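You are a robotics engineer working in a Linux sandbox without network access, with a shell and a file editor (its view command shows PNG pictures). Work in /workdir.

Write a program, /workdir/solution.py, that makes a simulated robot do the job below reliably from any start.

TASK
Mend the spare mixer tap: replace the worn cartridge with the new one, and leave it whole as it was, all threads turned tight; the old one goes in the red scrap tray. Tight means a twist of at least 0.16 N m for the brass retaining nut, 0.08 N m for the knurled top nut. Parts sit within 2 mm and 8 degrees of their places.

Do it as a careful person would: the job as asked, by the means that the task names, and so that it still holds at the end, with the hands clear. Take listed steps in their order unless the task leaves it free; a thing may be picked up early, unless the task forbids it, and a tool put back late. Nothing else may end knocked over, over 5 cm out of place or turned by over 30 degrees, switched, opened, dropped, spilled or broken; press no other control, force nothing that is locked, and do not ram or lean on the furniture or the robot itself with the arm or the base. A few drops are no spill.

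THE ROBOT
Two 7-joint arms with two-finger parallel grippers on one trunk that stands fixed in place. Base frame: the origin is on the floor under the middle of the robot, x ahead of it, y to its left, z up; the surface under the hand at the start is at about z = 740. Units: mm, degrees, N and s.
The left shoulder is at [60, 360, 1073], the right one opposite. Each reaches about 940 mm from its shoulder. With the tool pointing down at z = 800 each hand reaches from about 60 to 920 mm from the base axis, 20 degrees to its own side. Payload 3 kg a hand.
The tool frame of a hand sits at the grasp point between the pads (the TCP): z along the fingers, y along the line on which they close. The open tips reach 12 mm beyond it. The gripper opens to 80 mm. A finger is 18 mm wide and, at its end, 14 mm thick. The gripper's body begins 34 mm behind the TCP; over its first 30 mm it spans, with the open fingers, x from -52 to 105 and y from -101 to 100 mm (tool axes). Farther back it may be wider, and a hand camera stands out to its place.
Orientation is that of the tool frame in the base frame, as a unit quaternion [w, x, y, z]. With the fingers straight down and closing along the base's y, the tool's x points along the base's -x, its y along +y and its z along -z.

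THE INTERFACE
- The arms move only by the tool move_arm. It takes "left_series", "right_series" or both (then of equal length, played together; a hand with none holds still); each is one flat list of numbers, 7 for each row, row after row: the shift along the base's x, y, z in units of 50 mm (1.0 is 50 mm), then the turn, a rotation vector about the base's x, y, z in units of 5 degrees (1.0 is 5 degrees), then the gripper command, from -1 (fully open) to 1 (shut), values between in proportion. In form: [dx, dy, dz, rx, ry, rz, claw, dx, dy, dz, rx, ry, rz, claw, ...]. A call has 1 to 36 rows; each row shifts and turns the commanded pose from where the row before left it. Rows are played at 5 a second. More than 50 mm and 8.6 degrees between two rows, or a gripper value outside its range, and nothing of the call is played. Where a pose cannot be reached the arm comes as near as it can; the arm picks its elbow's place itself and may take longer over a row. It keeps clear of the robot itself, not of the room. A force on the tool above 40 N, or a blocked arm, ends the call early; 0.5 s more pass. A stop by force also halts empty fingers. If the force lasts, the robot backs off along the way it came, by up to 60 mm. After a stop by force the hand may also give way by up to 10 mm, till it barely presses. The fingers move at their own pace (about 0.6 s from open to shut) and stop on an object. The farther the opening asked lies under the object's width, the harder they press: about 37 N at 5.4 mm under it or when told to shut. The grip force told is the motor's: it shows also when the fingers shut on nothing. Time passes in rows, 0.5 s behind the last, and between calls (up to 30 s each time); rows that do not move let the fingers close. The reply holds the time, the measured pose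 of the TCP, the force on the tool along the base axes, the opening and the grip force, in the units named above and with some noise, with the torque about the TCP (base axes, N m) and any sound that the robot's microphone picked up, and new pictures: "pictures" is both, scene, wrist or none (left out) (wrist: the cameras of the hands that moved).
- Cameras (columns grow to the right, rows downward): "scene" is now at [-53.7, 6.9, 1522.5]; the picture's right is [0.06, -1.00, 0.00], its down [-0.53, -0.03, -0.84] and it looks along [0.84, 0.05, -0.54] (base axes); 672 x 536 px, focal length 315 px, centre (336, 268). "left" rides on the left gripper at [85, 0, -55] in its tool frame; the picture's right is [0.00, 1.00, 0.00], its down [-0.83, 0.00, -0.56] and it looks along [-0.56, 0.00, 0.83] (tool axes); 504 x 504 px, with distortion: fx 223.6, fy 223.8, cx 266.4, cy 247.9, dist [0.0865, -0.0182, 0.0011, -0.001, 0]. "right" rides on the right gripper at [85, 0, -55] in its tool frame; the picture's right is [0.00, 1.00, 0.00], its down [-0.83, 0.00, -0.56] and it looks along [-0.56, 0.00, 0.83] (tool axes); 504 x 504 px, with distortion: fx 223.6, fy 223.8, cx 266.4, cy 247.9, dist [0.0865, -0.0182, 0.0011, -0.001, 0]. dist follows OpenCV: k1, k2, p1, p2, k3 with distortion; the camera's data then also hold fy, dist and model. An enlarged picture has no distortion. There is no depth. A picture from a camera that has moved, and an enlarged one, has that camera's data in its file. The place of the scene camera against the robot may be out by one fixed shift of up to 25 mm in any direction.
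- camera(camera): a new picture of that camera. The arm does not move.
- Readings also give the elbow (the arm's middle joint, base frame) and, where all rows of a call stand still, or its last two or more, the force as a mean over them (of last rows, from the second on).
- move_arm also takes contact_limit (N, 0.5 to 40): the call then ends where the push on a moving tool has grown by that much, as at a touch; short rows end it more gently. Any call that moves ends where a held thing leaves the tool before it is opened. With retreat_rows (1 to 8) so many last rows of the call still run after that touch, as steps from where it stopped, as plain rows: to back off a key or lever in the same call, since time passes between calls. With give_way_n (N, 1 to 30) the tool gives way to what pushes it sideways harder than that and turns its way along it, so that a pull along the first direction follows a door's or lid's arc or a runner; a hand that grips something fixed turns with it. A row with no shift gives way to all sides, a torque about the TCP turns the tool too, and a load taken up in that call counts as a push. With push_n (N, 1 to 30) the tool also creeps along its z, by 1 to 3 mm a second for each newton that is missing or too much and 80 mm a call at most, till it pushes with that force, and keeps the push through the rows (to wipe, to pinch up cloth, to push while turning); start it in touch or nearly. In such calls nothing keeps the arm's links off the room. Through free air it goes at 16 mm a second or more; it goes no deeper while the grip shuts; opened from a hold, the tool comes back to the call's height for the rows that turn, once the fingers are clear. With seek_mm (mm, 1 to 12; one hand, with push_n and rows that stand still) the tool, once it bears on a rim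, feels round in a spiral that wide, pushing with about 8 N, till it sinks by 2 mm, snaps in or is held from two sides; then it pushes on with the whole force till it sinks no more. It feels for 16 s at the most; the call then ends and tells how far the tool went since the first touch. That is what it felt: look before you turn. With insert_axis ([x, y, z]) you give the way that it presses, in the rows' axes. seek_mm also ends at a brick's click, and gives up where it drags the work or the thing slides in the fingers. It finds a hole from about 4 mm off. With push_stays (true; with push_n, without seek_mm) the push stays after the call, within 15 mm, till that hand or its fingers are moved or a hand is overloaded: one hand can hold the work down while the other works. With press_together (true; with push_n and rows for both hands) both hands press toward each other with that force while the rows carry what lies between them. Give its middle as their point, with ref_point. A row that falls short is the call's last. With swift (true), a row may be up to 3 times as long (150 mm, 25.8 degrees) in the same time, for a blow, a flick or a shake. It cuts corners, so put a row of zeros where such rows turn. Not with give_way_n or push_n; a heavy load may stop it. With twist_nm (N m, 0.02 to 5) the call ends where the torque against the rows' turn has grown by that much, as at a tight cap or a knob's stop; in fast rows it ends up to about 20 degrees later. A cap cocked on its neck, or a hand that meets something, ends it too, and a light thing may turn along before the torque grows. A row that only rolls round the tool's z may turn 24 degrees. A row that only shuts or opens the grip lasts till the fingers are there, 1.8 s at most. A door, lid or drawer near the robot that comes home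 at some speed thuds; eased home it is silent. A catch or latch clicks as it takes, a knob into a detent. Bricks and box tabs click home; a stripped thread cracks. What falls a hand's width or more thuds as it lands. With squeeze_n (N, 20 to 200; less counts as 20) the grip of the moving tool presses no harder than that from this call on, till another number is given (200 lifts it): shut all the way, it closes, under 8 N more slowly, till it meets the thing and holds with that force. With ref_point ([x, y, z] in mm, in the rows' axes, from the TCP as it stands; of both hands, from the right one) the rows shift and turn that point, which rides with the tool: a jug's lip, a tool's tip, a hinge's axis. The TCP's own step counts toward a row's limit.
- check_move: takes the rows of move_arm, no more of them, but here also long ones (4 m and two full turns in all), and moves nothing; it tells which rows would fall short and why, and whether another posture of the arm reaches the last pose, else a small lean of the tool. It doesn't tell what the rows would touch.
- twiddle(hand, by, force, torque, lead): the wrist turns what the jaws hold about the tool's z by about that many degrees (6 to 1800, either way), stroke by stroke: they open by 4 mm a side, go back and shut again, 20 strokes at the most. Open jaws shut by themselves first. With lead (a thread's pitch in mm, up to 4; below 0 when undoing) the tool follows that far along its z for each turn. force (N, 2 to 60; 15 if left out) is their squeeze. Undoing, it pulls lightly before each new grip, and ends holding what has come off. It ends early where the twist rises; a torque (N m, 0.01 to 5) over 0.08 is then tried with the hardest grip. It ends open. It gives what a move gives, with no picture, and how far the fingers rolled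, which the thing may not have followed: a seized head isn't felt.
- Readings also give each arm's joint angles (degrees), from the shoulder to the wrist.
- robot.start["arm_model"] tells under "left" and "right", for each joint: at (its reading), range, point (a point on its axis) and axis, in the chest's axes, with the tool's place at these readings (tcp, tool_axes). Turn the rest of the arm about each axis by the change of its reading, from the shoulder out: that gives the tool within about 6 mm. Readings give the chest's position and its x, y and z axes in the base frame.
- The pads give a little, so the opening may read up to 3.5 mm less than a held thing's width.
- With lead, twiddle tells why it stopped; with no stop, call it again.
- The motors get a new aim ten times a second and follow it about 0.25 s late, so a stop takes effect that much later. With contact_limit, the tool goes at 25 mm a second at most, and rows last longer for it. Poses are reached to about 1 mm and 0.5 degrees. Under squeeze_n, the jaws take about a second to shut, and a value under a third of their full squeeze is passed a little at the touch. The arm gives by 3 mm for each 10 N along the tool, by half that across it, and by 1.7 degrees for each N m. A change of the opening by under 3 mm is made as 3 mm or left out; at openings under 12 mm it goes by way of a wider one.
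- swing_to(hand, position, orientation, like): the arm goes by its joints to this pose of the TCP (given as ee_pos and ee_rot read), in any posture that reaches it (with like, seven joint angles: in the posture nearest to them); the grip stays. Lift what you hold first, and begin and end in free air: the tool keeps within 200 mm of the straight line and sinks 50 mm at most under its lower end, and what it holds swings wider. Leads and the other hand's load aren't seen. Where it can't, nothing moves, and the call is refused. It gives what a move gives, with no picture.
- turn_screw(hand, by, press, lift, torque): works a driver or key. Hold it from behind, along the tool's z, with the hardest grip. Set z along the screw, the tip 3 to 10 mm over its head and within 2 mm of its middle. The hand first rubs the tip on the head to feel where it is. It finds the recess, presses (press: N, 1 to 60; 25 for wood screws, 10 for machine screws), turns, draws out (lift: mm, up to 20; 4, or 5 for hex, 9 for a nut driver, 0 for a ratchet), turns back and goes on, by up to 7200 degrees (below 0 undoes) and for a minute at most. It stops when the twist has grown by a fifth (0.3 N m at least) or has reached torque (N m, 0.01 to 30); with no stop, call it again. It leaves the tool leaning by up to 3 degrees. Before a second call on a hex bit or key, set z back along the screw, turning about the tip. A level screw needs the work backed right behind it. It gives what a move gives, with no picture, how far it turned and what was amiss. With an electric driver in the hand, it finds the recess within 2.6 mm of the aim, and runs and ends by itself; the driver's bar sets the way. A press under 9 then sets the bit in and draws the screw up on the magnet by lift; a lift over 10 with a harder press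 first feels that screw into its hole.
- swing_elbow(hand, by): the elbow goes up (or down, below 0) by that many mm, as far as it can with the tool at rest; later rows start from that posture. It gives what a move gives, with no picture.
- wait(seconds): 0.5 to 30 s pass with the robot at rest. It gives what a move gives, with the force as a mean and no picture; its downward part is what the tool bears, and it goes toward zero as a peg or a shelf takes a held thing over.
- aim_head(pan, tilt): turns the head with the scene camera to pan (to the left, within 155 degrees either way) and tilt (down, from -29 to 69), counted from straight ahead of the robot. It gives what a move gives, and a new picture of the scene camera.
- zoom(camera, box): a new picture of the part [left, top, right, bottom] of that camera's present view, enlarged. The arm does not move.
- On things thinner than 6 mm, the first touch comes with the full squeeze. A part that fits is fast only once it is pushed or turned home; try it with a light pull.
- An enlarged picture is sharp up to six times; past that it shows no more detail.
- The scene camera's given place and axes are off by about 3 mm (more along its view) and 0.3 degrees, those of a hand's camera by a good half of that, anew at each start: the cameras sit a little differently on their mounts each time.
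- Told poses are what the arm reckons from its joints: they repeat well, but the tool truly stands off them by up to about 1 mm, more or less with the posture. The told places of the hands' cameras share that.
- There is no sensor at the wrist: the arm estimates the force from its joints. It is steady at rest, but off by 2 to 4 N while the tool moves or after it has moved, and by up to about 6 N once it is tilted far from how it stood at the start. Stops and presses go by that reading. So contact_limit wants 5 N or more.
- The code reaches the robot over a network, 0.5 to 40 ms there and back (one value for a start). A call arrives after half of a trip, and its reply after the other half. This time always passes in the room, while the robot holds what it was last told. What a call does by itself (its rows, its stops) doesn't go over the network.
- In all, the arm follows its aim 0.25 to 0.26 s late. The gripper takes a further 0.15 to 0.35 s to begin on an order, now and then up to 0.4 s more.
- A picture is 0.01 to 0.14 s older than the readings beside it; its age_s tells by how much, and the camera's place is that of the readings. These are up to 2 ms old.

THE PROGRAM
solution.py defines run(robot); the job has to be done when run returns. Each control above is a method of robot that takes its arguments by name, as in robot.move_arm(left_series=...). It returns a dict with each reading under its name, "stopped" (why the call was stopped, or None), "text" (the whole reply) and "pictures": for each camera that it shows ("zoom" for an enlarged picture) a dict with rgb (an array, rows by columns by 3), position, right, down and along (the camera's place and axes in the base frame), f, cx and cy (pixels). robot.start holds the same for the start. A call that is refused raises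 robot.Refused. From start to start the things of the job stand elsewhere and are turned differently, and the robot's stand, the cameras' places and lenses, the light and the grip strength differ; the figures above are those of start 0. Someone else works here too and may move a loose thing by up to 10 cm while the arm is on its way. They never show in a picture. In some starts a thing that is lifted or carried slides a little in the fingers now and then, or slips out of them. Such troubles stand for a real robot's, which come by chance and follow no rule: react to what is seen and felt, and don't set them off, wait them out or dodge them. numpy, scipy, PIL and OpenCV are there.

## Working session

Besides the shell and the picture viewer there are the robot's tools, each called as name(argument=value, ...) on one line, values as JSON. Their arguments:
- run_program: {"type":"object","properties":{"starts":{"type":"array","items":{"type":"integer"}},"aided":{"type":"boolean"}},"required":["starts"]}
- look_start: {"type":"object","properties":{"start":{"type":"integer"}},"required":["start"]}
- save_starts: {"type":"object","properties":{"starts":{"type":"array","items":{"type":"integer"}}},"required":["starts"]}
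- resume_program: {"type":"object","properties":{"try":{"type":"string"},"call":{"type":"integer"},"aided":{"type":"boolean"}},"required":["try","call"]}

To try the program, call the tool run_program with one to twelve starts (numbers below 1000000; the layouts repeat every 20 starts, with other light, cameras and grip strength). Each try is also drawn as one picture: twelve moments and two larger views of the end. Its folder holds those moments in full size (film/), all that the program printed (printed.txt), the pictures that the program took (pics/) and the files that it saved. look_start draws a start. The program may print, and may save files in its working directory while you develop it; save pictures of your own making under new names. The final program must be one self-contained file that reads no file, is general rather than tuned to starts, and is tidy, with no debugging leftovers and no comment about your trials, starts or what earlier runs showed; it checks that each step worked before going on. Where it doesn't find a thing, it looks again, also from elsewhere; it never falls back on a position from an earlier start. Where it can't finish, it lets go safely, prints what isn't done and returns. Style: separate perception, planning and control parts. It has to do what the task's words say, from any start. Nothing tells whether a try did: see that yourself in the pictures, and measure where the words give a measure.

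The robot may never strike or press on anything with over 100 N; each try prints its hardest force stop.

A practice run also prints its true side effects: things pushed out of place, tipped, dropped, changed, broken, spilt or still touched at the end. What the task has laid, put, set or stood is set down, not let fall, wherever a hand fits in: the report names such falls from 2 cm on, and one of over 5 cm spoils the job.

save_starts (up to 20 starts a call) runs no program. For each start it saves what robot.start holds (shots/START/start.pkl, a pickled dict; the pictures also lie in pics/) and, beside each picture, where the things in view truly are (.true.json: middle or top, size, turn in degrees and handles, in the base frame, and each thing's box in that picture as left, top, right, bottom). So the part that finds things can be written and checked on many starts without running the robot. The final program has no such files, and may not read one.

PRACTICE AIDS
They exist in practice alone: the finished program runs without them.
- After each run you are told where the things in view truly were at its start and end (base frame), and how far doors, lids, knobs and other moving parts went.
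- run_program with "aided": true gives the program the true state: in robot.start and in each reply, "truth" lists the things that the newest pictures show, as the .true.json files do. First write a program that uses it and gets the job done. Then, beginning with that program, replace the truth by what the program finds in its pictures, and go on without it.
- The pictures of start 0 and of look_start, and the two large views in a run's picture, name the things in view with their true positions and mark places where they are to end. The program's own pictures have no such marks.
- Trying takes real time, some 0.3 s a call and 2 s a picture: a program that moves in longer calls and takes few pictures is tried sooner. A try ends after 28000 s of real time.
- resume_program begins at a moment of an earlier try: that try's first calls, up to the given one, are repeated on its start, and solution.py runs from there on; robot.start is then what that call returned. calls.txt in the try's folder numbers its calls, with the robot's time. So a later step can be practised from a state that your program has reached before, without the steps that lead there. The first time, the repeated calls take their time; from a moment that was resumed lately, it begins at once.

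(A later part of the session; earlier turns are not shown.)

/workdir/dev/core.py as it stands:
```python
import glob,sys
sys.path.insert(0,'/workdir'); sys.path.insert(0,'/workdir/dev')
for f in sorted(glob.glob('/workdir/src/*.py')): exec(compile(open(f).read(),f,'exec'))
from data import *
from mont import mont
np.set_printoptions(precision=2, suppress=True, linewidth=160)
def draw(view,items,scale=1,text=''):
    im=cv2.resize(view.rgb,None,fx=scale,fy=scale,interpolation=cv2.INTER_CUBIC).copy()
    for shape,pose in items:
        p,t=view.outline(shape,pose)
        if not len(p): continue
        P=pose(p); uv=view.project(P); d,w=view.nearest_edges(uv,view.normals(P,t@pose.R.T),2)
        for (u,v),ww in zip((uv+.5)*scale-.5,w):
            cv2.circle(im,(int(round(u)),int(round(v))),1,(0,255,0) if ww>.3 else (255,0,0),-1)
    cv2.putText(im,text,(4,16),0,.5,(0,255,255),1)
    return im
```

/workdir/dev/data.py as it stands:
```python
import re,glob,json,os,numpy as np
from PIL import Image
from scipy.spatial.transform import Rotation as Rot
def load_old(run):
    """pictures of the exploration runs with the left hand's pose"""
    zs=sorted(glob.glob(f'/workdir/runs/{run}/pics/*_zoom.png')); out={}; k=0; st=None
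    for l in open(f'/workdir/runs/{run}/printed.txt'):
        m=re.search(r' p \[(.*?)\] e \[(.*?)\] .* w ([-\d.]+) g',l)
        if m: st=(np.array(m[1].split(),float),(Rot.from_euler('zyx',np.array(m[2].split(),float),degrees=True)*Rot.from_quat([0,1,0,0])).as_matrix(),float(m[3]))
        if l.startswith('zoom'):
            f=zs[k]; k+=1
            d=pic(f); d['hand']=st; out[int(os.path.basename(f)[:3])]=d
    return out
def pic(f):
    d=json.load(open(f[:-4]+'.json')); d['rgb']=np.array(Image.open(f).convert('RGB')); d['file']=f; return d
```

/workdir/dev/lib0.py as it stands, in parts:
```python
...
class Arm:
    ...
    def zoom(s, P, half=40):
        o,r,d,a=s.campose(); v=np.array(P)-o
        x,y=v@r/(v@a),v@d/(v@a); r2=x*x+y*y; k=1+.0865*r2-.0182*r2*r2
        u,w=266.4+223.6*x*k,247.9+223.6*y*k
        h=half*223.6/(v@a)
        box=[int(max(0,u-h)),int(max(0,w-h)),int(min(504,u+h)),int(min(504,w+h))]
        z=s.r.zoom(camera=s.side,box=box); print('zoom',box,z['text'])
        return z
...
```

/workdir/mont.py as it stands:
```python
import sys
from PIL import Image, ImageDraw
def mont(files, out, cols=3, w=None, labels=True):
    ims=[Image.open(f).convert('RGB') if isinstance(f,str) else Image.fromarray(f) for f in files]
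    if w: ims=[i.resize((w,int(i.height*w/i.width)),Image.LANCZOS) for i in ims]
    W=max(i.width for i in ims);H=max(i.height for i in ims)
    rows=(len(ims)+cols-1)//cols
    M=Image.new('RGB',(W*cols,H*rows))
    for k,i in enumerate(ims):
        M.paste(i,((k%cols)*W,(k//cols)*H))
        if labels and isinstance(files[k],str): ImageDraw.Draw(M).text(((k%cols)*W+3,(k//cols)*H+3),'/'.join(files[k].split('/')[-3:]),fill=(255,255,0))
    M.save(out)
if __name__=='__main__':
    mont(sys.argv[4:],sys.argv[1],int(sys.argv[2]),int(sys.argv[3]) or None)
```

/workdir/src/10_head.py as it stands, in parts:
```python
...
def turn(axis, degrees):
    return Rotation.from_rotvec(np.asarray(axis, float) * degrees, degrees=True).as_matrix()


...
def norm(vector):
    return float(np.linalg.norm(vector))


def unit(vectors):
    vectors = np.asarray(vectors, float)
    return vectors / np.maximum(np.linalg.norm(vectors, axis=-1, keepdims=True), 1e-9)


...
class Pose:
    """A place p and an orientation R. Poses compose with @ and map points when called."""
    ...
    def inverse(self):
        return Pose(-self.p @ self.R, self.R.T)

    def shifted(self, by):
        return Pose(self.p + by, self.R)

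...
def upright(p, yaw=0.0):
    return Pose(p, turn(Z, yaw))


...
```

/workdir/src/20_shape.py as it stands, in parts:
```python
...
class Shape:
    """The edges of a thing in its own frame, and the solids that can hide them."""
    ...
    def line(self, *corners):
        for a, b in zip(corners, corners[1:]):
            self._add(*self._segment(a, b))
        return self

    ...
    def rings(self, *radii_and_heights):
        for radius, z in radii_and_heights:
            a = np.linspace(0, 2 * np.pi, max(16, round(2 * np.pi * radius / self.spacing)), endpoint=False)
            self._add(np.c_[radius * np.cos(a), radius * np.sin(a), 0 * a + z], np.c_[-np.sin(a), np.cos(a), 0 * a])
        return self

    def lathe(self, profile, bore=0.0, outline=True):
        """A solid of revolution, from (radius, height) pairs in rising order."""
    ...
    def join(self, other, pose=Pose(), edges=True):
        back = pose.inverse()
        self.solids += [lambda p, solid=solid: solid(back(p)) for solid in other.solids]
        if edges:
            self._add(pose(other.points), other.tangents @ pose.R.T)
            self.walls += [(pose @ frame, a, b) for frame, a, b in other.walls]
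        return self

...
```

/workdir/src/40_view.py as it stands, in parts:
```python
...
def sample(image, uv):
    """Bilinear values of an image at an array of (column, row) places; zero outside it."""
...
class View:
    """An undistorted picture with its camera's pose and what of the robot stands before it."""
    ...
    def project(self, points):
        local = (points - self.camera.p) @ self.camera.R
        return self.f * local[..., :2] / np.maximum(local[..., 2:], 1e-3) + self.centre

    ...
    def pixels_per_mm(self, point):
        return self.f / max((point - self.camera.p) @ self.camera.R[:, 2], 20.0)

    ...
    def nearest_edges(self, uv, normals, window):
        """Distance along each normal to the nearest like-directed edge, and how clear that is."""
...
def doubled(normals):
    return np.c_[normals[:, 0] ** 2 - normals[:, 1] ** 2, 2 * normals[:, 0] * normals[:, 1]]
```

View /workdir/tmp/m.png

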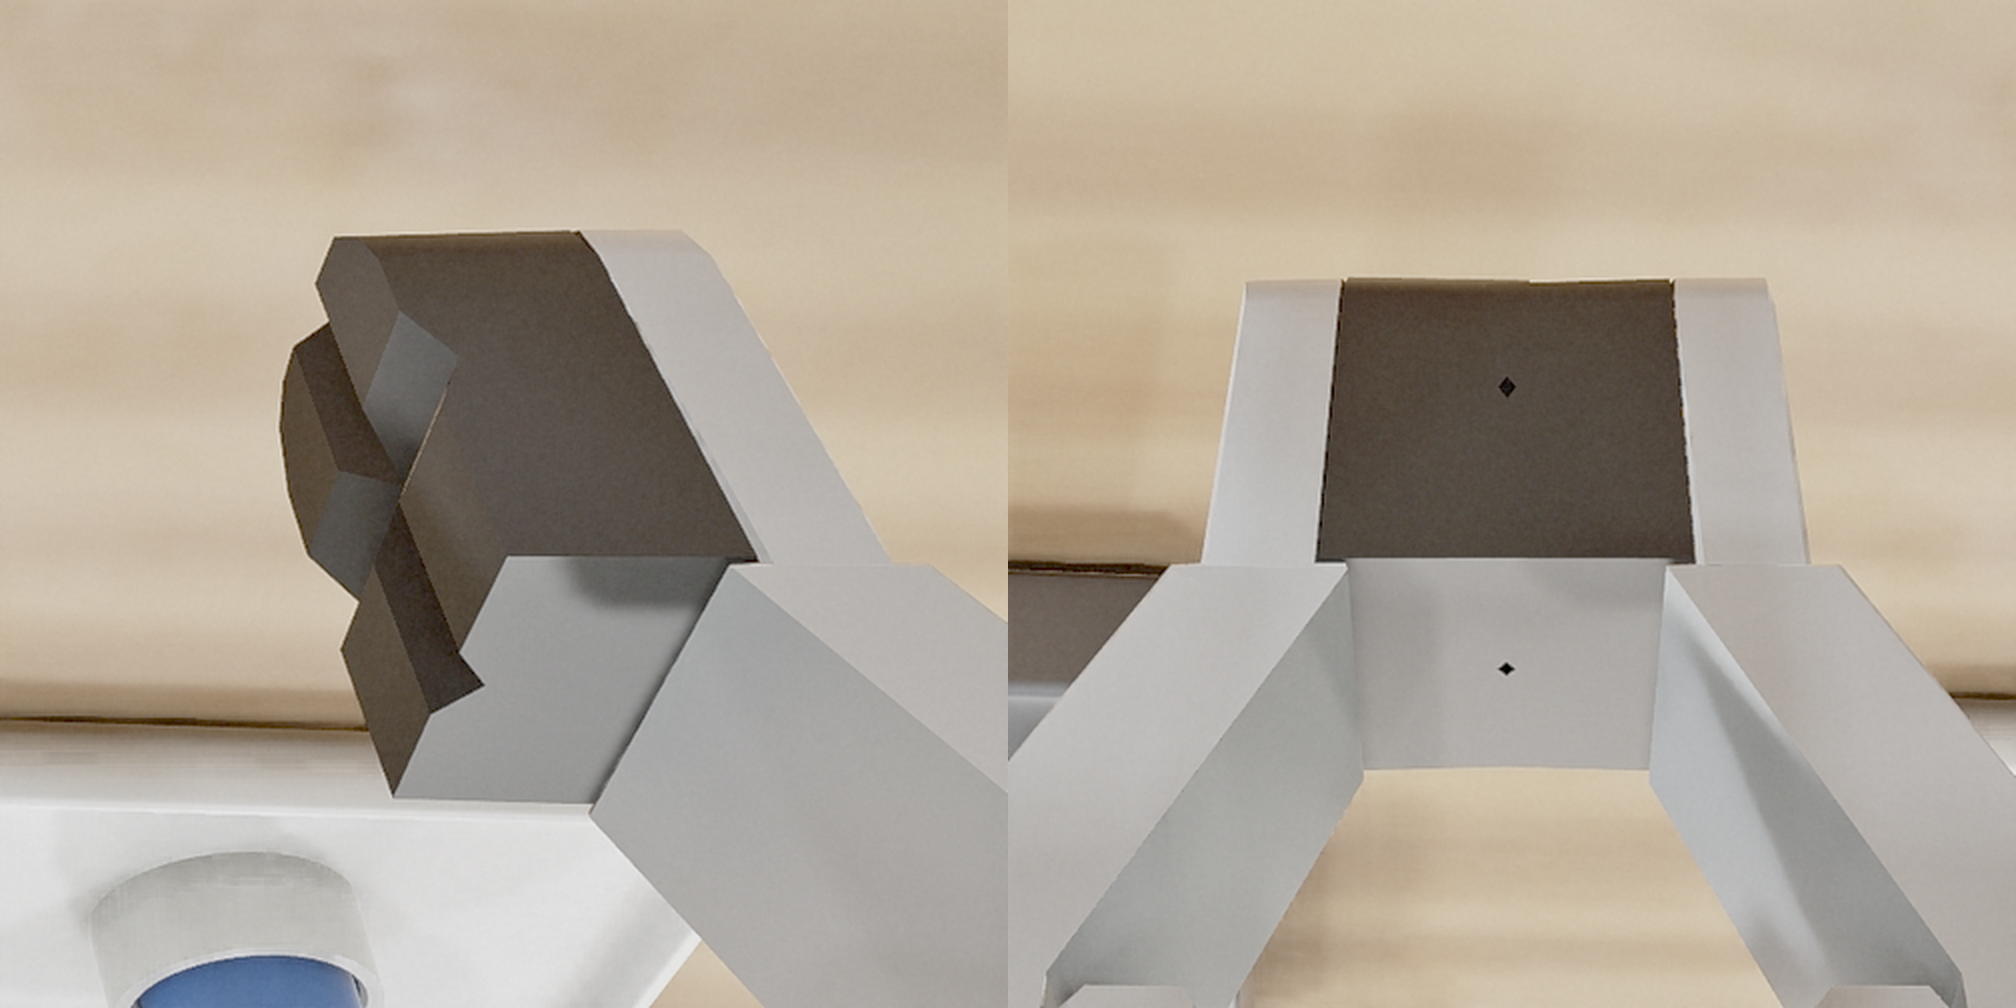

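```bash
cd /workdir && cat > src/50_fit.py <<'EOF'


# ======================================================================== perception: fitting

SHIFT_X, SHIFT_Y, SHIFT_Z, TURN_X, TURN_Y, TURN_Z = np.eye(6)
SHIFTS = [SHIFT_X, SHIFT_Y, SHIFT_Z]


@dataclass
class Fit:
    """A pose, and the share of the expected edges that the pictures show there."""
    pose: Pose
    score: float


def moved(pose, twist):
    return Pose(pose.p + twist[:3], turn(twist[3:], 1) @ pose.R)


def edge_offsets(view, pose, outline, window):
    """For each edge point: its offset from the picture's edge, that edge's clarity, and how the pose moves it."""
    points = pose(outline[0])
    uv, normals = view.project(points), view.normals(points, outline[1] @ pose.R.T)
    offsets, weights = view.nearest_edges(uv, normals, window)
    slope = np.stack([((view.project(points + 0.1 * axis) - uv) * normals).sum(1) / 0.1 for axis in (X, Y, Z)], 1)
    return offsets, weights, np.c_[slope, np.radians(np.cross(points - pose.p, slope))]


def refine(views, shape, pose, freedoms, slack=1.5):
    """Pull the shape's edges onto those of the pictures, starting up to `slack` mm off."""
    freedoms = np.array(freedoms, float).reshape(-1, 6)
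    for stage, share in enumerate((1.0, 1.0, 0.7, 0.5, 0.35, 0.25, 0.0, 0.0)):
        if stage % 4 == 0:
            outlines = [(view, view.outline(shape, pose)) for view in views]
            outlines = [(view, outline) for view, outline in outlines if len(outline[0]) > 12]
        if not outlines:
            return Fit(pose, 0.0)
        normal, right, agreement = 0.5 * np.eye(len(freedoms)), np.zeros(len(freedoms)), []
        for view, outline in outlines:
            scale = view.pixels_per_mm(pose(outline[0].mean(0)))
            window = round(max(3, max(share * slack, 0.4) * scale))
            offsets, weights, slope = edge_offsets(view, pose, outline, window)
            agreement.append(weights * (np.abs(offsets) < max(1.2, 0.3 * scale)))
            weights = weights / (1 + (2.5 * offsets / window) ** 2)
            slope = slope @ freedoms.T
            normal += slope.T @ (slope * weights[:, None])
            right += slope.T @ (offsets * weights)
        pose = moved(pose, np.linalg.solve(normal, right) @ freedoms)
    return Fit(pose, float(np.concatenate(agreement).mean()))


def steps(span, step):
    count = int(np.ceil(span / step))
    return np.linspace(-span, span, 2 * count + 1)


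def rough_scores(view, shape, pose, shifts, step):
    """How well the outline, shifted by each of `shifts`, lies on the picture's smeared edges."""
    points, tangents = view.outline(shape, pose)
    if len(points) < 12:
        return np.zeros(len(shifts))
    thinned = slice(None, None, max(1, len(points) // 130))
    points, tangents = pose(points[thinned]), tangents[thinned] @ pose.R.T
    field = view.field(max(1.0, round(0.6 * step * view.pixels_per_mm(points.mean(0)))))
    found = sample(field, view.project(points + shifts[:, None]))
    return (found * doubled(view.normals(points, tangents))).sum(-1).mean(-1)


def search(views, shape, guesses, spans, freedoms, step=1.5, keep=3):
    """The best fit within `spans` (three vectors, or fewer) of any of the guessed poses."""
    grids = [np.outer(steps(norm(span), step), unit(span)) for span in spans]
    shifts = np.array([sum(shift) for shift in itertools.product(*grids)])
    found = []
    for guess in guesses:
        scores = sum(rough_scores(view, shape, guess, shifts, step) for view in views)
        for _ in range(keep):
            best = scores.argmax()
            found.append(Fit(guess.shifted(shifts[best]), scores[best]))
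            scores[np.linalg.norm(shifts - shifts[best], axis=1) < 1.8 * step] = -1
    found.sort(key=lambda fit: -fit.score)
    return max((refine(views, shape, fit.pose, freedoms, step) for fit in found[:keep]), key=lambda fit: fit.score)
EOF
cat > dev/tune.py <<'EOF'
from core import *
import core, builtins
from scipy.optimize import least_squares
class Tape:
    mode=None; log=[]; i=0
def taped(fn):
    def g(*a,**k):
        if Tape.mode=='play':
            Tape.i+=1; return Tape.log[Tape.i-1]
        r=fn(*a,**k)
        if Tape.mode=='rec': Tape.log.append(r)
        return r
    return g
core.round=taped(builtins.round); Shape.hides=taped(Shape.hides); View.shows=taped(View.shows)
def tune(scene,P,sig,windows=(12,8,5,3,3),show=True):
    """scene(P) -> list of (view, shape, pose); P dict of params; sig: prior sd per param (default 3)"""
    names=list(P); x0=np.array([P[n] for n in names],float); x=x0.copy()
    sd=np.array([sig.get(n,3.) for n in names])
    def proj(x):
        out=[]
        for v,s,pose in scene(dict(zip(names,x))):
            p,t=v.outline(s,pose); W=pose(p); out.append((v,v.project(W),W,t@pose.R.T))
        return out
    for w in windows:
        Tape.mode='rec'; Tape.log=[]; base=proj(x); Tape.mode=None
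        N=[v.normals(W,T) for v,uv,W,T in base]
        DW=[v.nearest_edges(uv,n,w) if len(uv) else (np.zeros(0),np.zeros(0)) for (v,uv,W,T),n in zip(base,N)]
        d=np.concatenate([a for a,b in DW]); wt=np.concatenate([b for a,b in DW]); N=np.vstack(N); uv0=np.vstack([b[1] for b in base])
        J=[]
        for k in range(len(x)):
            y=x.copy(); y[k]+=.02; Tape.mode='play'; Tape.i=0; uv=np.vstack([b[1] for b in proj(y)]); Tape.mode=None
            J.append(((uv-uv0)*N).sum(1)/.02)
        J=np.array(J).T; ww=wt/(1+(2.5*d/w)**2)*0.1
        x=x+np.linalg.solve(J.T@(J*ww[:,None])+np.diag(1/sd**2),J.T@(d*ww)-(x-x0)/sd**2)
    R=dict(zip(names,x))
    if show: print({k:builtins.round(float(v),2) for k,v in R.items()}, 'rms',np.sqrt((wt*d*d).sum()/wt.sum()).round(2),'inl',(wt*(abs(d)<1.5)).mean().round(2))
    return R
def showscene(items,out='/workdir/tmp/m.png',cols=4,scale=1,w=None):
    mont([draw(v,[(s,p)],scale) for v,s,p in items],out,cols,w)
def toolpose(v,mount=None):
    mount=mount or Pose([85.3,0.1,-54.45],np.array([[0,1,0],[-.827,0,-.5622],[-.5622,0,.827]]).T)
    return v.camera@mount.inverse()
EOF
cat > dev/pads.py <<'EOF'
from tune import *
V={}
for s in (0,1,5,8):
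    D=list(load_old(f'013_start{s}').values())
    for k,d in enumerate(D):
        v=View(d); v.hand=Pose(*d['hand'][:2]); v.w=d['hand'][2]; V[s,k]=v
    M=[V[s,k].hand.inverse()@V[s,k].camera for k in range(13)]
    print(s,np.mean([m.p for m in M],0),np.std([m.p for m in M],0),np.mean([m.R[:,2] for m in M],0).round(4),[V[s,k].w for k in range(5)])
# hand-picked corners of start 0
v=V[0,1]; cam=v.hand.inverse()@v.camera
def hit(uv,axis,val):
    r=cam.R@np.r_[((np.array(uv)+.5)/2-.5-v.centre)/v.f,1]; return cam.p+r*(val-cam.p[axis])/r[axis]
for n,uv in dict(ftop=(508,556),g1=(460,653),g2=(429,712),btop=(393,797),bg1=(341,650),fg1=(447,397),fg2=(402,314),tip=(334,238),tip2=(316,283),bg2=(308,552)).items(): print(n,hit(uv,1,40))
EOF
cd dev && python3 pads.py
```

```text
0 [ 85.27   0.33 -54.45] [0.08 0.12 0.14] [-0.56  0.    0.83] [80.0, 80.0, 80.0, 40.0, 0.0]
1 [ 85.39  -0.02 -54.45] [0.15 0.12 0.18] [-0.56  0.    0.83] [80.0, 80.0, 80.0, 40.0, 0.0]
5 [ 85.23   0.05 -54.43] [0.13 0.3  0.25] [-0.56 -0.    0.83] [79.9, 79.9, 79.9, 39.9, 0.0]
8 [ 85.33   0.09 -54.43] [0.09 0.12 0.08] [-0.56 -0.    0.83] [79.9, 79.9, 79.9, 40.0, 0.0]
ftop [ 8.97 40.   -6.89]
g1 [ 2.23 40.   -6.77]
g2 [-2.35 40.   -6.59]
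btop [-8.61 40.   -6.77]
bg1 [-8.66 40.   -0.35]
fg1 [ 9.55 40.   -0.47]
fg2 [ 8.84 40.    4.  ]
tip [ 5.81 40.   10.37]
tip2 [ 2.48 40.   10.56]
bg2 [-8.52 40.    4.24]
```

```bash
cd /workdir && cat > dev/pads.py <<'EOF'
from tune import *
import copy
MOUNT=Pose([85.3,0.1,-54.45],np.array([[0,1,0],[-.827,0,-.5622],[-.5622,0,.827]]).T)
V={}
for s in (0,1,5,8):
    D=list(load_old(f'013_start{s}').values())
    for k,d in enumerate(D):
        v=View(d); v.w=d['hand'][2]; v.hand=Pose(*d['hand'][:2]); V[s,k]=v; v.tensor
M=[v.hand.inverse()@v.camera for v in V.values()]
np.set_printoptions(precision=4); print(np.mean([m.p for m in M],0),np.mean([m.R for m in M],0))
def pads(w,P):
    s=Shape(0.5); a,top,t,g,gd,gz=P['a'],P['top'],P['t'],P['g'],P['gd'],P['gz']
    for k in (1,-1):
        y=lambda d:k*(w/2+d)
        s.line((a,y(t-1),top),(a,y(0),top),(g,y(0),top),(0,y(gd),top),(-g,y(0),top),(-a,y(0),top),(-a,y(t-1),top))
        s.line((-a,y(0),top),(-a,y(0),gz-g))
        s.line((a,y(t),top),(a,y(P['t2']),6))
        s.line((a-2,y(0.5),P['zs']),(a-2,y(t-1),P['zs2']))
    return s
P=dict(a=9,top=-6.5,t=9.5,t2=9.5,g=2.3,gd=1.8,gz=2.5,zs=10,zs2=10)
sig={}
for s in (0,1,5,8):
    vs=[]
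    for k in (1,2):
        v=V[s,k]; v.camera=MOUNT; vs.append(v)
    V[s,3].camera=MOUNT;V[s,0].camera=MOUNT
    f=search(vs,pads(V[s,1].w,P),[Pose()],[4*X,4*Y,4*Z],SHIFTS,step=.8); print(s,f.pose.p,f.score)
    for n,x in zip('xyz',f.pose.p): P[f'{n}{s}']=x
def scene(P):
    return [(V[s,k],pads(round(V[s,k].w),P),Pose([P[f'{n}{s}'] for n in 'xyz'])) for s in (0,1,5,8) for k in (1,2,3)]
R=tune(scene,P,dict(top=.001))
showscene(scene(R),cols=6,w=330)
EOF
cd dev && time python3 pads.py
```

```text
[ 85.3031   0.1152 -54.4415] [[-0.0004 -0.8271 -0.5621]
 [ 1.     -0.0002 -0.0003]
 [ 0.0001 -0.5621  0.8271]]
0 [-0.2193 -0.3142 -0.0324] 0.9404761791229248
1 [0.6332 0.3116 1.9896] 0.9325627684593201
5 [-2.1195 -0.3822  3.1396] 0.9094316959381104
8 [ 0.1006 -2.2233  3.6231] 0.9444444179534912
{'a': 8.83, 'top': -6.5, 't': 9.43, 't2': 9.43, 'g': 2.15, 'gd': 1.51, 'gz': 2.5, 'zs': 10.03, 'zs2': 10.25, 'x0': -0.04, 'y0': -0.31, 'z0': -0.11, 'x1': 0.8, 'y1': 0.31, 'z1': 1.91, 'x5': -2.03, 'y5': -0.37, 'z5': 3.12, 'x8': 0.1, 'y8': -2.27, 'z8': 3.64} rms 0.82 inl 0.85
real	0m3.708s
user	0m3.586s
sys	0m0.273s
```

View /workdir/tmp/m.png

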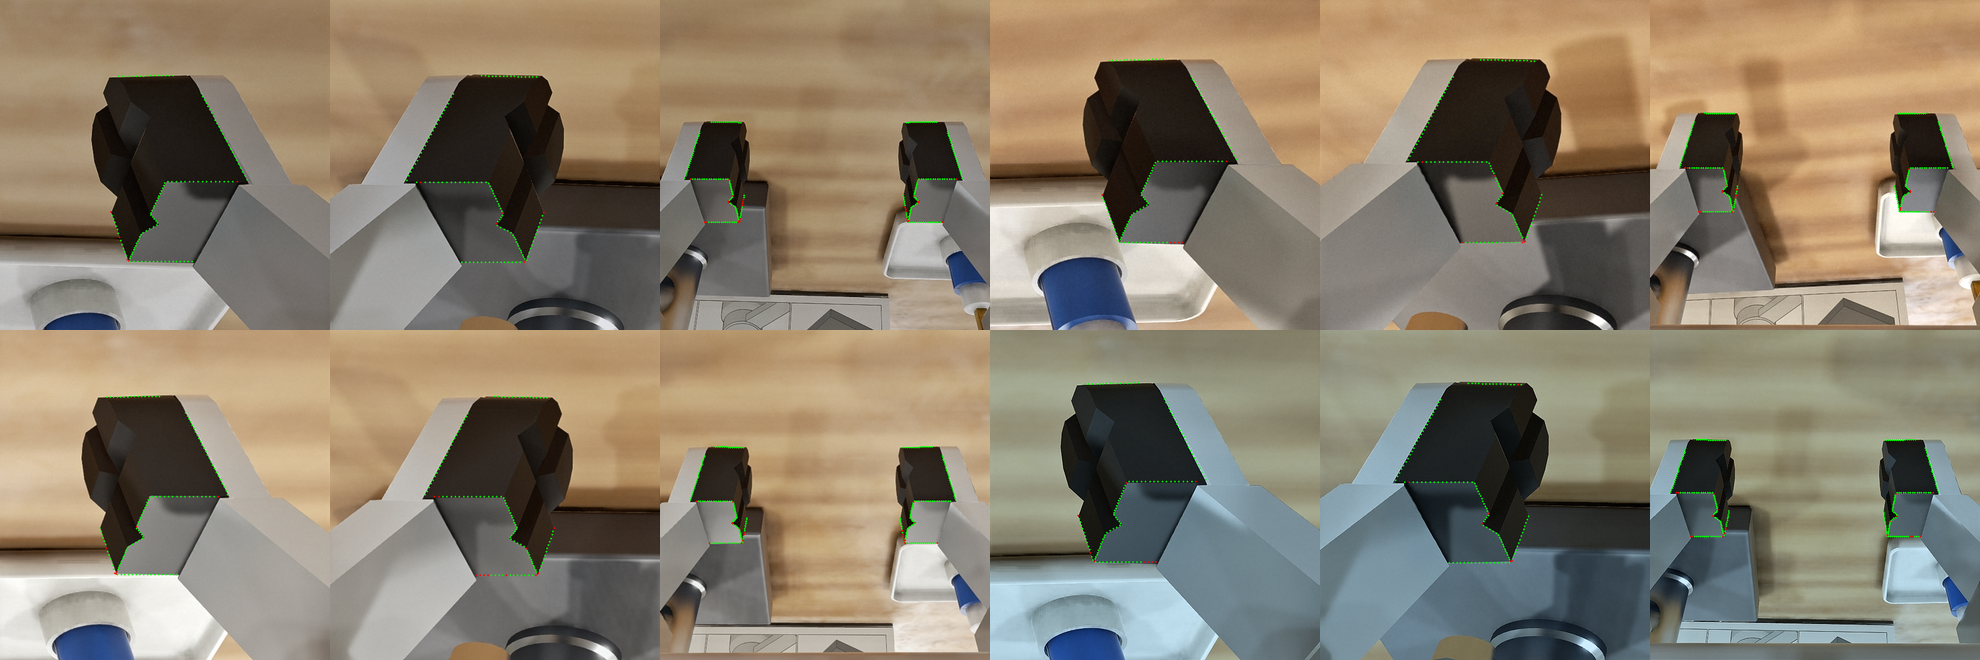

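```bash
cd /workdir && cat > dev/sets.py <<'EOF'
from tune import *
MOUNT=Pose([85.3,0.115,-54.44],np.array([[0,1,0],[-.8271,0,-.5621],[-.5621,0,.8271]]).T)
SH={0:(-.04,-.31,-.11),1:(.8,.31,1.91),5:(-2.03,-.37,3.12),8:(.1,-2.27,3.64)}
DZ=1.8
def view(f,s=0):
    d=pic(f); v=View(d); v.hand=v.camera@MOUNT.inverse()
    v.camera=v.camera.shifted(-v.hand.R@(np.array(SH[s])-[0,0,DZ])); return v
def old(run,n): return view(glob.glob(f'/workdir/runs/{run:03d}_start0/pics/{n:03d}_*.png')[0])
def r13(s): return [view(f,s) for f in sorted(glob.glob(f'/workdir/runs/013_start{s}/pics/*zoom.png'))]
def tr(s): return {t['name']:t for t in json.load(open(f'/workdir/shots/{s}/pics/000_scene.true.json'))['things']}
EOF
cat > dev/m1.py <<'EOF'
from sets import *
def cart(P):
    s=Shape(1.0); R,r,q,sr=P['R'],P['r'],P['q'],P['sr']
    s.lathe([(R,14),(R,P['h1'])]).lathe([(r,P['h1']),(r,P['h2']-P['c']),(r-P['c'],P['h2'])]).rings((R,P['h1']),(r,P['h1']),(r,P['h2']-P['c']),(r-P['c'],P['h2']),(P['tr'],82))
    s.box((-q,q),(-q,q),(P['h2'],P['h3'])).lathe([(sr,P['h3']),(sr,80.5),(P['tr'],82)])
    for k in (1,-1):
        for x in (P['m'],-P['m']): s.line((x,k*r,P['h1']),(x,k*R,P['h1']),(x,k*R,14))
    return s
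P=dict(R=17.5,r=12.5,q=4.4,sr=2.4,h1=36,h2=51,h3=68,c=1,tr=1.3,m=.7)
V={s:r13(s) for s in SH}
for s in SH:
    T=tr(s)['new cartridge']; g=upright(T['centre'][:2]+[T['foot_top_z'][0]],T['yaw']+90)
    f=search(V[s][10:],cart(P),[g],[2*X,2*Y,3*Z],SHIFTS+[TURN_Z],1.0); print(s,g.p,g.yaw,f.pose.p-g.p,f.pose.yaw,f.score)
    for n,x in zip('xyzw',[*f.pose.p,f.pose.yaw]): P[f'{n}{s}']=x
def scene(P):
    c=cart(P); return [(V[s][k],c,upright([P[f'{n}{s}'] for n in 'xyz'],P[f'w{s}'])) for s in SH for k in (10,11,12)]
R=tune(scene,P,{},(12,12,8,8,5,3,3))
for s in SH:
    T=tr(s)['new cartridge']; g=upright(T['centre'][:2]+[T['foot_top_z'][0]],T['yaw']+90)
    for k in (10,11,12):
        f=search([V[s][k]],cart(R),[g],[2*X,2*Y,3*Z],SHIFTS+[TURN_Z],1.0); print(s,k,f.pose.p-g.p,round(f.pose.yaw-g.yaw,2),round(f.score,2))
showscene(scene(R),cols=4,w=480)
EOF
cd dev && time python3 m1.py
```

```text
0 [839. 378. 744.] -3.0000000000000004 [-0.29  0.15 -0.16] -3.244508329129627 0.48513856530189514
1 [703. 431. 740.] 3.0000000000000004 [-0.04  1.01 -1.37] 2.925073044136773 0.5805874466896057
5 [819. 380. 753.] 1.0 [ 0.31 -0.18 -1.07] 1.334491232586565 0.5904434323310852
8 [711. 342. 750.] 2.0 [-0.87 -1.33 -0.24] 1.2014871796942759 0.5426881909370422Traceback (most recent call last):
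  File "/workdir/dev/m1.py", line 17, in <module>
    R=tune(scene,P,{},(12,12,8,8,5,3,3))
  File "/workdir/dev/tune.py", line 31, in tune
    y=x.copy(); y[k]+=.02; Tape.mode='play'; Tape.i=0; uv=np.vstack([b[1] for b in proj(y)]); Tape.mode=None
                                                                                   ~~~~^^^
  File "/workdir/dev/tune.py", line 22, in proj
    p,t=v.outline(s,pose); W=pose(p); out.append((v,v.project(W),W,t@pose.R.T))
        ~~~~~~~~~^^^^^^^^
  File "/workdir/src/40_view.py", line 77, in outline
    points, tangents = shape.seen_from(pose.inverse()(self.camera.p))
                       ~~~~~~~~~~~~~~~^^^^^^^^^^^^^^^^^^^^^^^^^^^^^^^
  File "/workdir/src/20_shape.py", line 98, in seen_from
    p, t = self._segment(*ends)
           ~~~~~~~~~~~~~^^^^^^^
  File "/workdir/src/20_shape.py", line 20, in _segment
    count = max(1, round(norm(b - a) / self.spacing))
ValueError: The truth value of an array with more than one element is ambiguous. Use a.any() or a.all()

real	0m2.883s
user	0m2.947s
sys	0m0.202s
```

View /workdir/tmp/m.png

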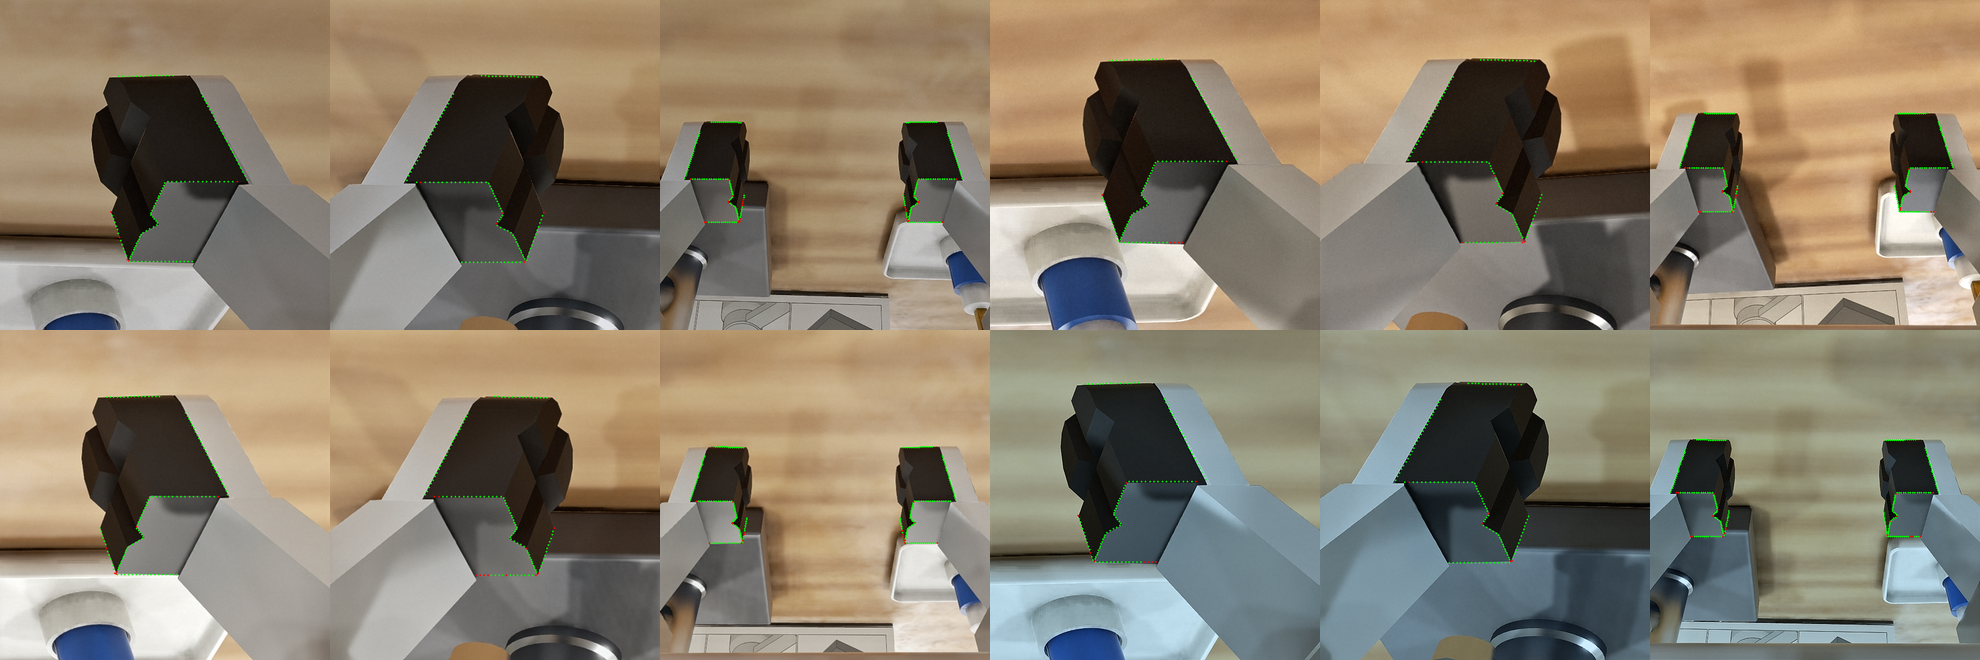

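```bash
cd /workdir/dev && sed -i "s/.lathe(\[(r,P\['h1'\]),(r,P\['h2'\]-P\['c'\]),(r-P\['c'\],P\['h2'\])\])/.lathe([(r,P['h1']),(r,P['h2']-P['c'])])/; s/,(P\['tr'\],82)\])$/])/" m1.py && time python3 m1.py
```

```text
0 [839. 378. 744.] -3.0000000000000004 [-0.27  0.15 -0.14] -3.183812743577435 0.484713077545166
1 [703. 431. 740.] 3.0000000000000004 [-0.03  1.01 -1.38] 2.927183604370246 0.58482426404953
5 [819. 380. 753.] 1.0 [ 0.31 -0.18 -1.1 ] 1.3467466114873525 0.590478777885437
8 [711. 342. 750.] 2.0 [-0.88 -1.32 -0.25] 1.1882655482209585 0.5535573959350586
{'R': 17.46, 'r': 13.03, 'q': 4.38, 'sr': 2.47, 'h1': 36.02, 'h2': 50.92, 'h3': 68.61, 'c': 0.8, 'tr': 1.51, 'm': 0.71, 'x0': 838.86, 'y0': 378.17, 'z0': 744.66, 'w0': -2.72, 'x1': 702.96, 'y1': 432.03, 'z1': 739.2, 'w1': 2.93, 'x5': 819.25, 'y5': 379.8, 'z5': 752.44, 'w5': 1.1, 'x8': 710.29, 'y8': 340.58, 'z8': 749.74, 'w8': 1.66} rms 1.13 inl 0.7
0 10 [-0.02  0.21 -0.7 ] 0.12 0.81
0 11 [1.09 0.17 0.91] 0.28 0.85
0 12 [-0.16 -0.47  0.06] 0.42 0.85
1 10 [-0.33  1.05 -0.32] 0.14 0.81
1 11 [-0.14  0.99 -0.74] 0.32 0.85
1 12 [-0.05  1.13 -0.63] -0.11 0.83
5 10 [ 0.24 -0.27 -0.38] -0.08 0.83
5 11 [ 0.15 -0.18 -0.45] -0.07 0.88
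5 12 [ 0.24  0.09 -0.34] 0.04 0.84
8 10 [-0.87 -1.25 -0.43] -0.29 0.79
8 11 [-0.6  -1.44 -0.45] -0.28 0.85
8 12 [-0.58 -1.64  0.02] 0.24 0.83
real	0m6.814s
user	0m7.503s
sys	0m0.183s
```

View /workdir/tmp/m.png

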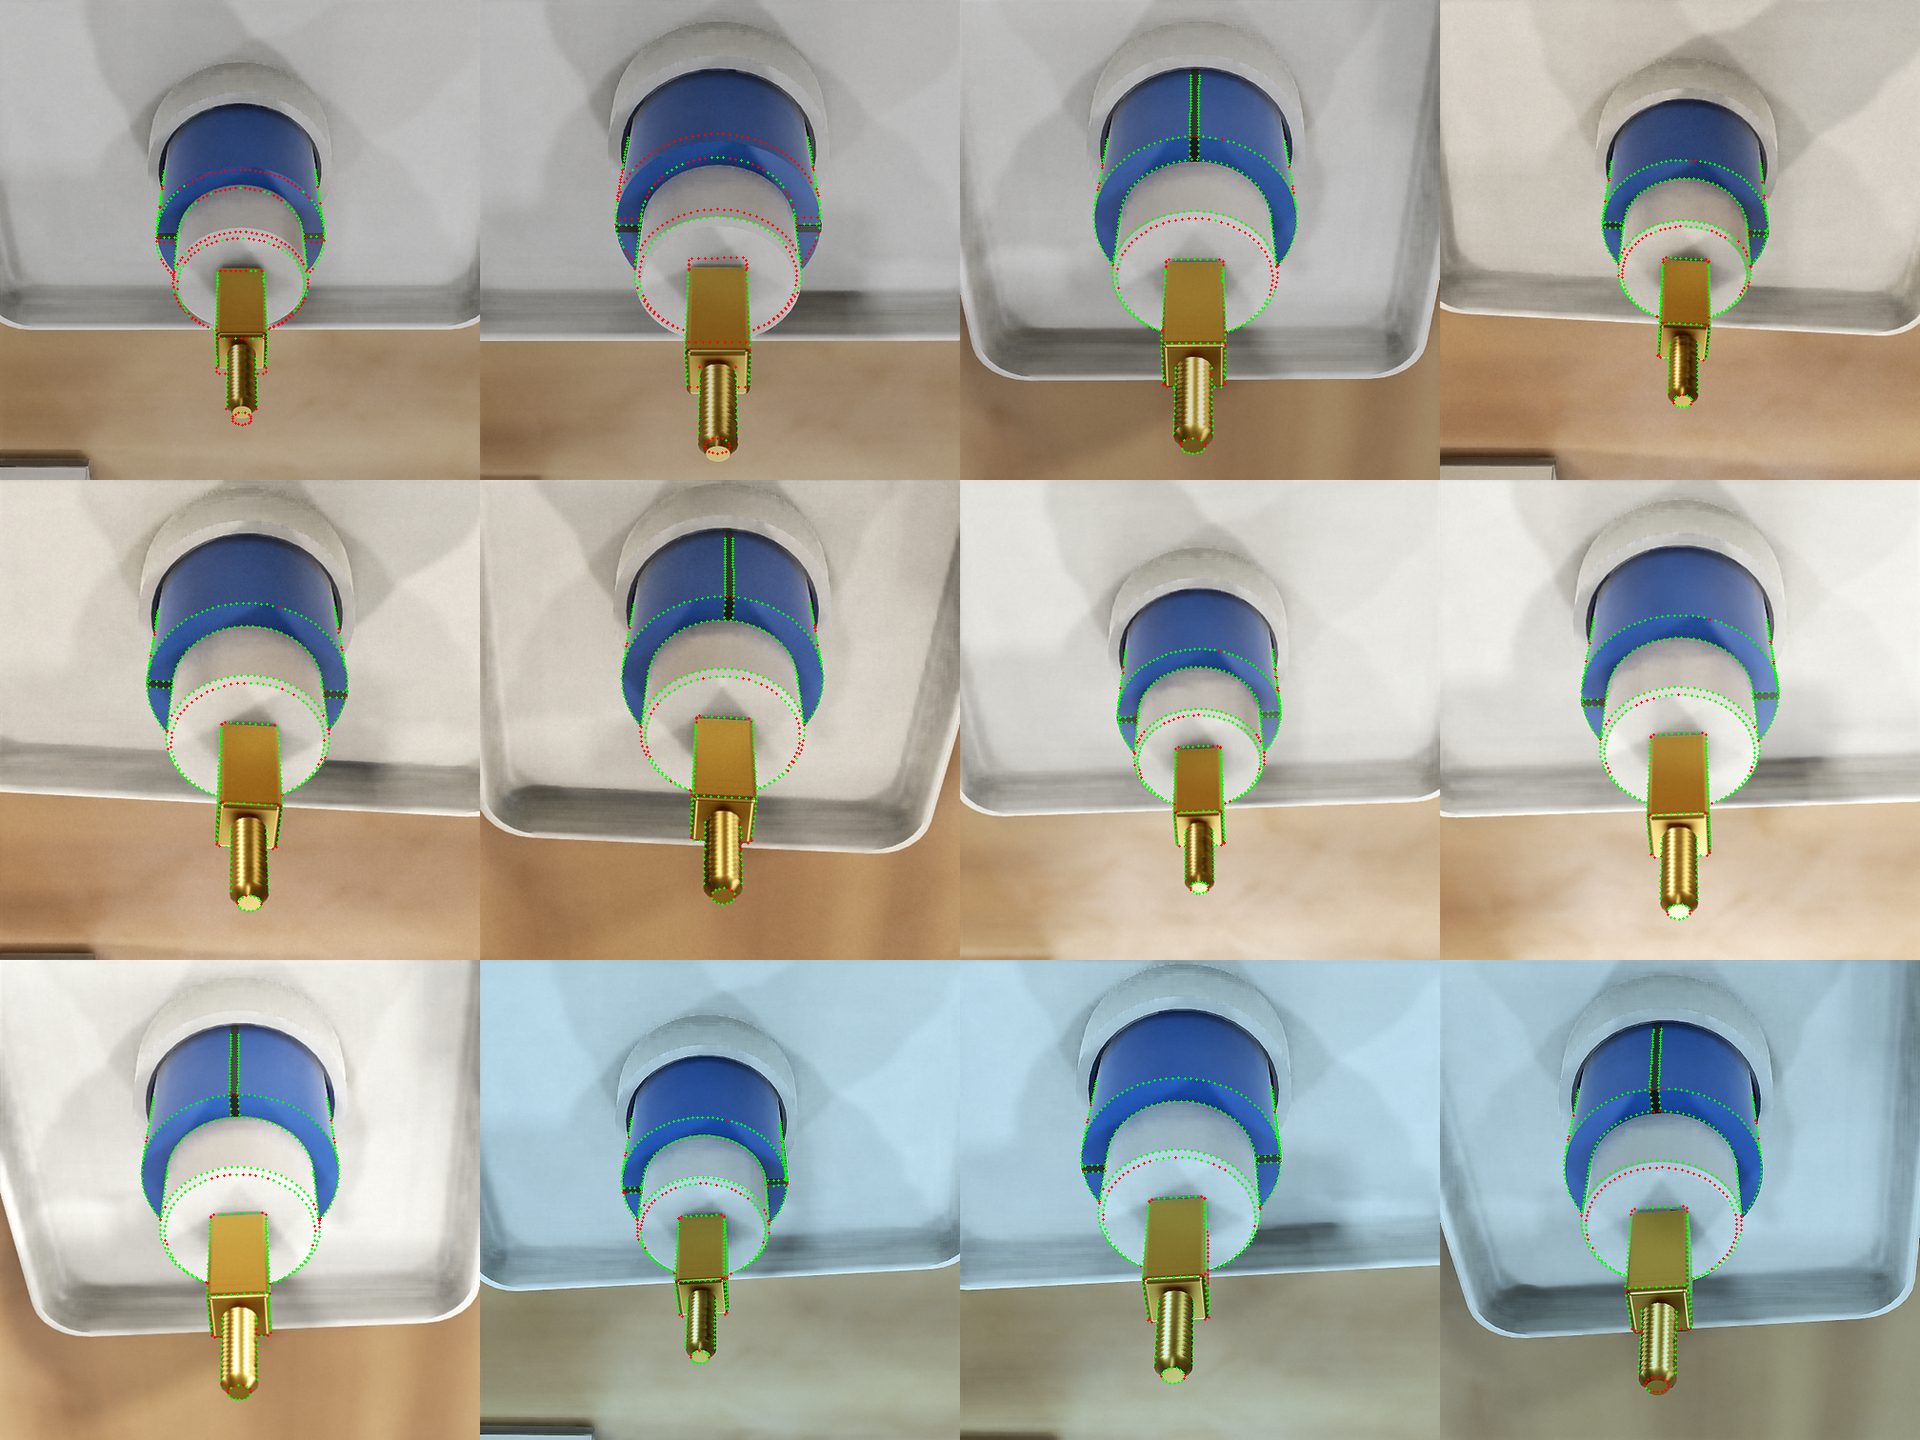

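```bash
cd /workdir/dev && tail -12 ../runs/013_start0/printed.txt | cut -c1-140; cat > m2.py <<'EOF'
from sets import *
for s in SH:
    print(s,[d['age_s'] for d in load_old(f'013_start{s}').values()])
for v in r13(0)[10:]: print(v.hand.p, v.hand.R[:,2])
def top(P):
    s=Shape(1.0)
    s.lathe([(P['r'],161),(P['r'],175-P['c'])]).lathe([(P['r'],175-P['c']),(P['r2'],175)],outline=False).rings((P['r'],161),(P['r'],175-P['c']),(P['r2'],175))
    return s
def hub(P):
    s=Shape(1.0)
    s.lathe([(P['R'],147),(P['R'],161-P['C'])]).lathe([(P['R'],161-P['C']),(P['R2'],161)],outline=False).rings((P['R'],161-P['C']),(P['R2'],161),(P['R'],P['b']))
    h=Shape(1.5).box((-P['L'],-20),(-P['W'],P['W']),(-P['T'],0))
    s.join(h,Pose([0,0,P['hz']],turn(Y,P['ha'])))
    return s
def both(P):
    return top(P).join(hub(P),Pose([P['lx'],0,161+P['lz']],turn(Y,P['lt']))@Pose([0,0,-161]))
P=dict(r=11.2,r2=9.5,c=1.5,R=21,R2=19.5,C=1.5,b=147,L=85,W=11,T=6,hz=157,ha=8,lx=0,lz=0,lt=-1)
V={s:r13(s) for s in SH}
for s in SH:
    T=tr(s); g=upright(T['knurled top nut']['centre'][:2]+[T['spare mixer tap']['foot_top_z'][0]],T['spare mixer tap']['yaw']+90)
    for k in (5,6,7,8,9):
        f=search([V[s][k]],top(P),[g],[2*X,2*Y,2*Z],SHIFTS,1.0); print(s,k,f.pose.p-g.p,round(f.score,2))
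        if k==7:
            for n,x in zip('xyzw',[*f.pose.p,f.pose.yaw]): P[f'{n}{s}']=x
def scene(P):
    c=both(P); return [(V[s][k],c,upright([P[f'{n}{s}'] for n in 'xyz'],P[f'w{s}'])) for s in (1,5,8) for k in (5,6,7,8,9)]
R=tune(scene,P,{},(12,12,8,8,5,3,3))
showscene(scene(R),cols=5,w=400)
EOF
time python3 m2.py
```

```text
   ERR roll [ 0.3 -0.5  0.4]
go t 21.7 p [809.6 377.6 939.1] e [-2.98 -0.11 -0.12] F [-0.6, -0.1, 0.3] T [0.06, -0.29, 0.23] w 80.0 g 0.1 []
   ERR 2 45 [ 0.6 -0.4  0.1]
go t 22.8 p [819.6 377.5 858.8] e [-2.98  0.   -0.11] F [-0.4, -0.1, -1.0] T [-0.07, -0.02, 0.07] w 80.0 g 0.0 []
   ERR 1 45 [ 0.6 -0.5 -0.2]
zoom [201, 198, 335, 333] 3.77 times; it has an f, cx and cy of its own
go t 23.9 p [839.3 377.5 839.7] e [-2.98 -0.11 -0.12] F [0.6, -0.7, -0.9] T [-0.25, -0.14, 0.34] w 80.0 g 0.1 []
   ERR 0 10 [ 0.3 -0.5  0.7]
zoom [201, 199, 333, 331] 3.85 times; it has an f, cx and cy of its own
roll -90 t 25.4 p [838.9 377.4 838.7] e [-93.08   0.07   0.25] F [-0.1, 0.1, -0.8] T [0.0, -0.19, 0.21] w 80.0 g 0.0 []
zoom [199, 199, 333, 333] 3.79 times; it has an f, cx and cy of its own
roll 90 t 27.5 p [839.4 377.4 839.1] e [-2.98 -0.01  0.23] F [0.5, 0.5, -0.6] T [-0.11, -0.04, 0.34] w 80.0 g 0.2 []
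0 [0.131, 0.107, 0.127, 0.121, 0.124, 0.11, 0.13, 0.099, 0.102, 0.104, 0.128, 0.121, 0.123]
1 [0.039, 0.046, 0.03, 0.015, 0.024, 0.046, 0.02, 0.039, 0.026, 0.045, 0.034, 0.019, 0.039]
5 [0.029, 0.036, 0.043, 0.037, 0.031, 0.043, 0.016, 0.034, 0.019, 0.037, 0.036, 0.03, 0.025]
8 [0.089, 0.119, 0.116, 0.114, 0.103, 0.111, 0.107, 0.106, 0.094, 0.098, 0.098, 0.097, 0.118]
[819.74 377.51 858.97] [ 0. -0. -1.]
[839.4  377.69 839.74] [ 0. -0. -1.]
[839.41 377.51 838.74] [-0.  0. -1.]
0 5 [-2.43  0.81  2.46] 0.65
0 6 [-4.61  0.93  4.95] 0.56
0 7 [-1.72  0.2   2.15] 0.68
0 8 [ 1.    0.88 -0.19] 0.7
0 9 [1.19 0.09 0.32] 0.67
1 5 [-2.97  0.08  1.97] 0.64
1 6 [-4.15  0.12  3.29] 0.6
1 7 [-1.94 -0.01  0.95] 0.7
1 8 [-0.01  2.06  0.1 ] 0.66
1 9 [1.42 0.85 0.33] 0.63
5 5 [-1.7   0.    1.83] 0.66
5 6 [-4.03 -0.09  4.39] 0.64
5 7 [-1.39  0.07  0.92] 0.72
5 8 [0.39 2.41 1.75] 0.71
5 9 [2.33 0.17 0.75] 0.7
8 5 [-2.65 -1.01  0.86] 0.59
8 6 [-5.27 -0.98  3.85] 0.54
8 7 [-1.58 -1.35  0.33] 0.76
8 8 [-0.08 -0.11 -0.57] 0.67
8 9 [ 0.05 -2.05 -0.3 ] 0.61
{'r': 11.49, 'r2': 9.43, 'c': 1.69, 'R': 20.81, 'R2': 19.36, 'C': 1.81, 'b': 146.43, 'L': 84.4, 'W': 9.59, 'T': 5.57, 'hz': 156.51, 'ha': 8.5, 'lx': 0.57, 'lz': -0.58, 'lt': -2.65, 'x0': 822.28, 'y0': 118.2, 'z0': 741.15, 'w0': -3.0, 'x1': 732.68, 'y1': 178.27, 'z1': 735.25, 'w1': 6.46, 'x5': 814.24, 'y5': 113.88, 'z5': 748.56, 'w5': -1.88, 'x8': 696.68, 'y8': 69.59, 'z8': 744.56, 'w8': -2.48} rms 1.5 inl 0.47
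real	0m6.943s
user	0m7.578s
sys	0m0.225s
```

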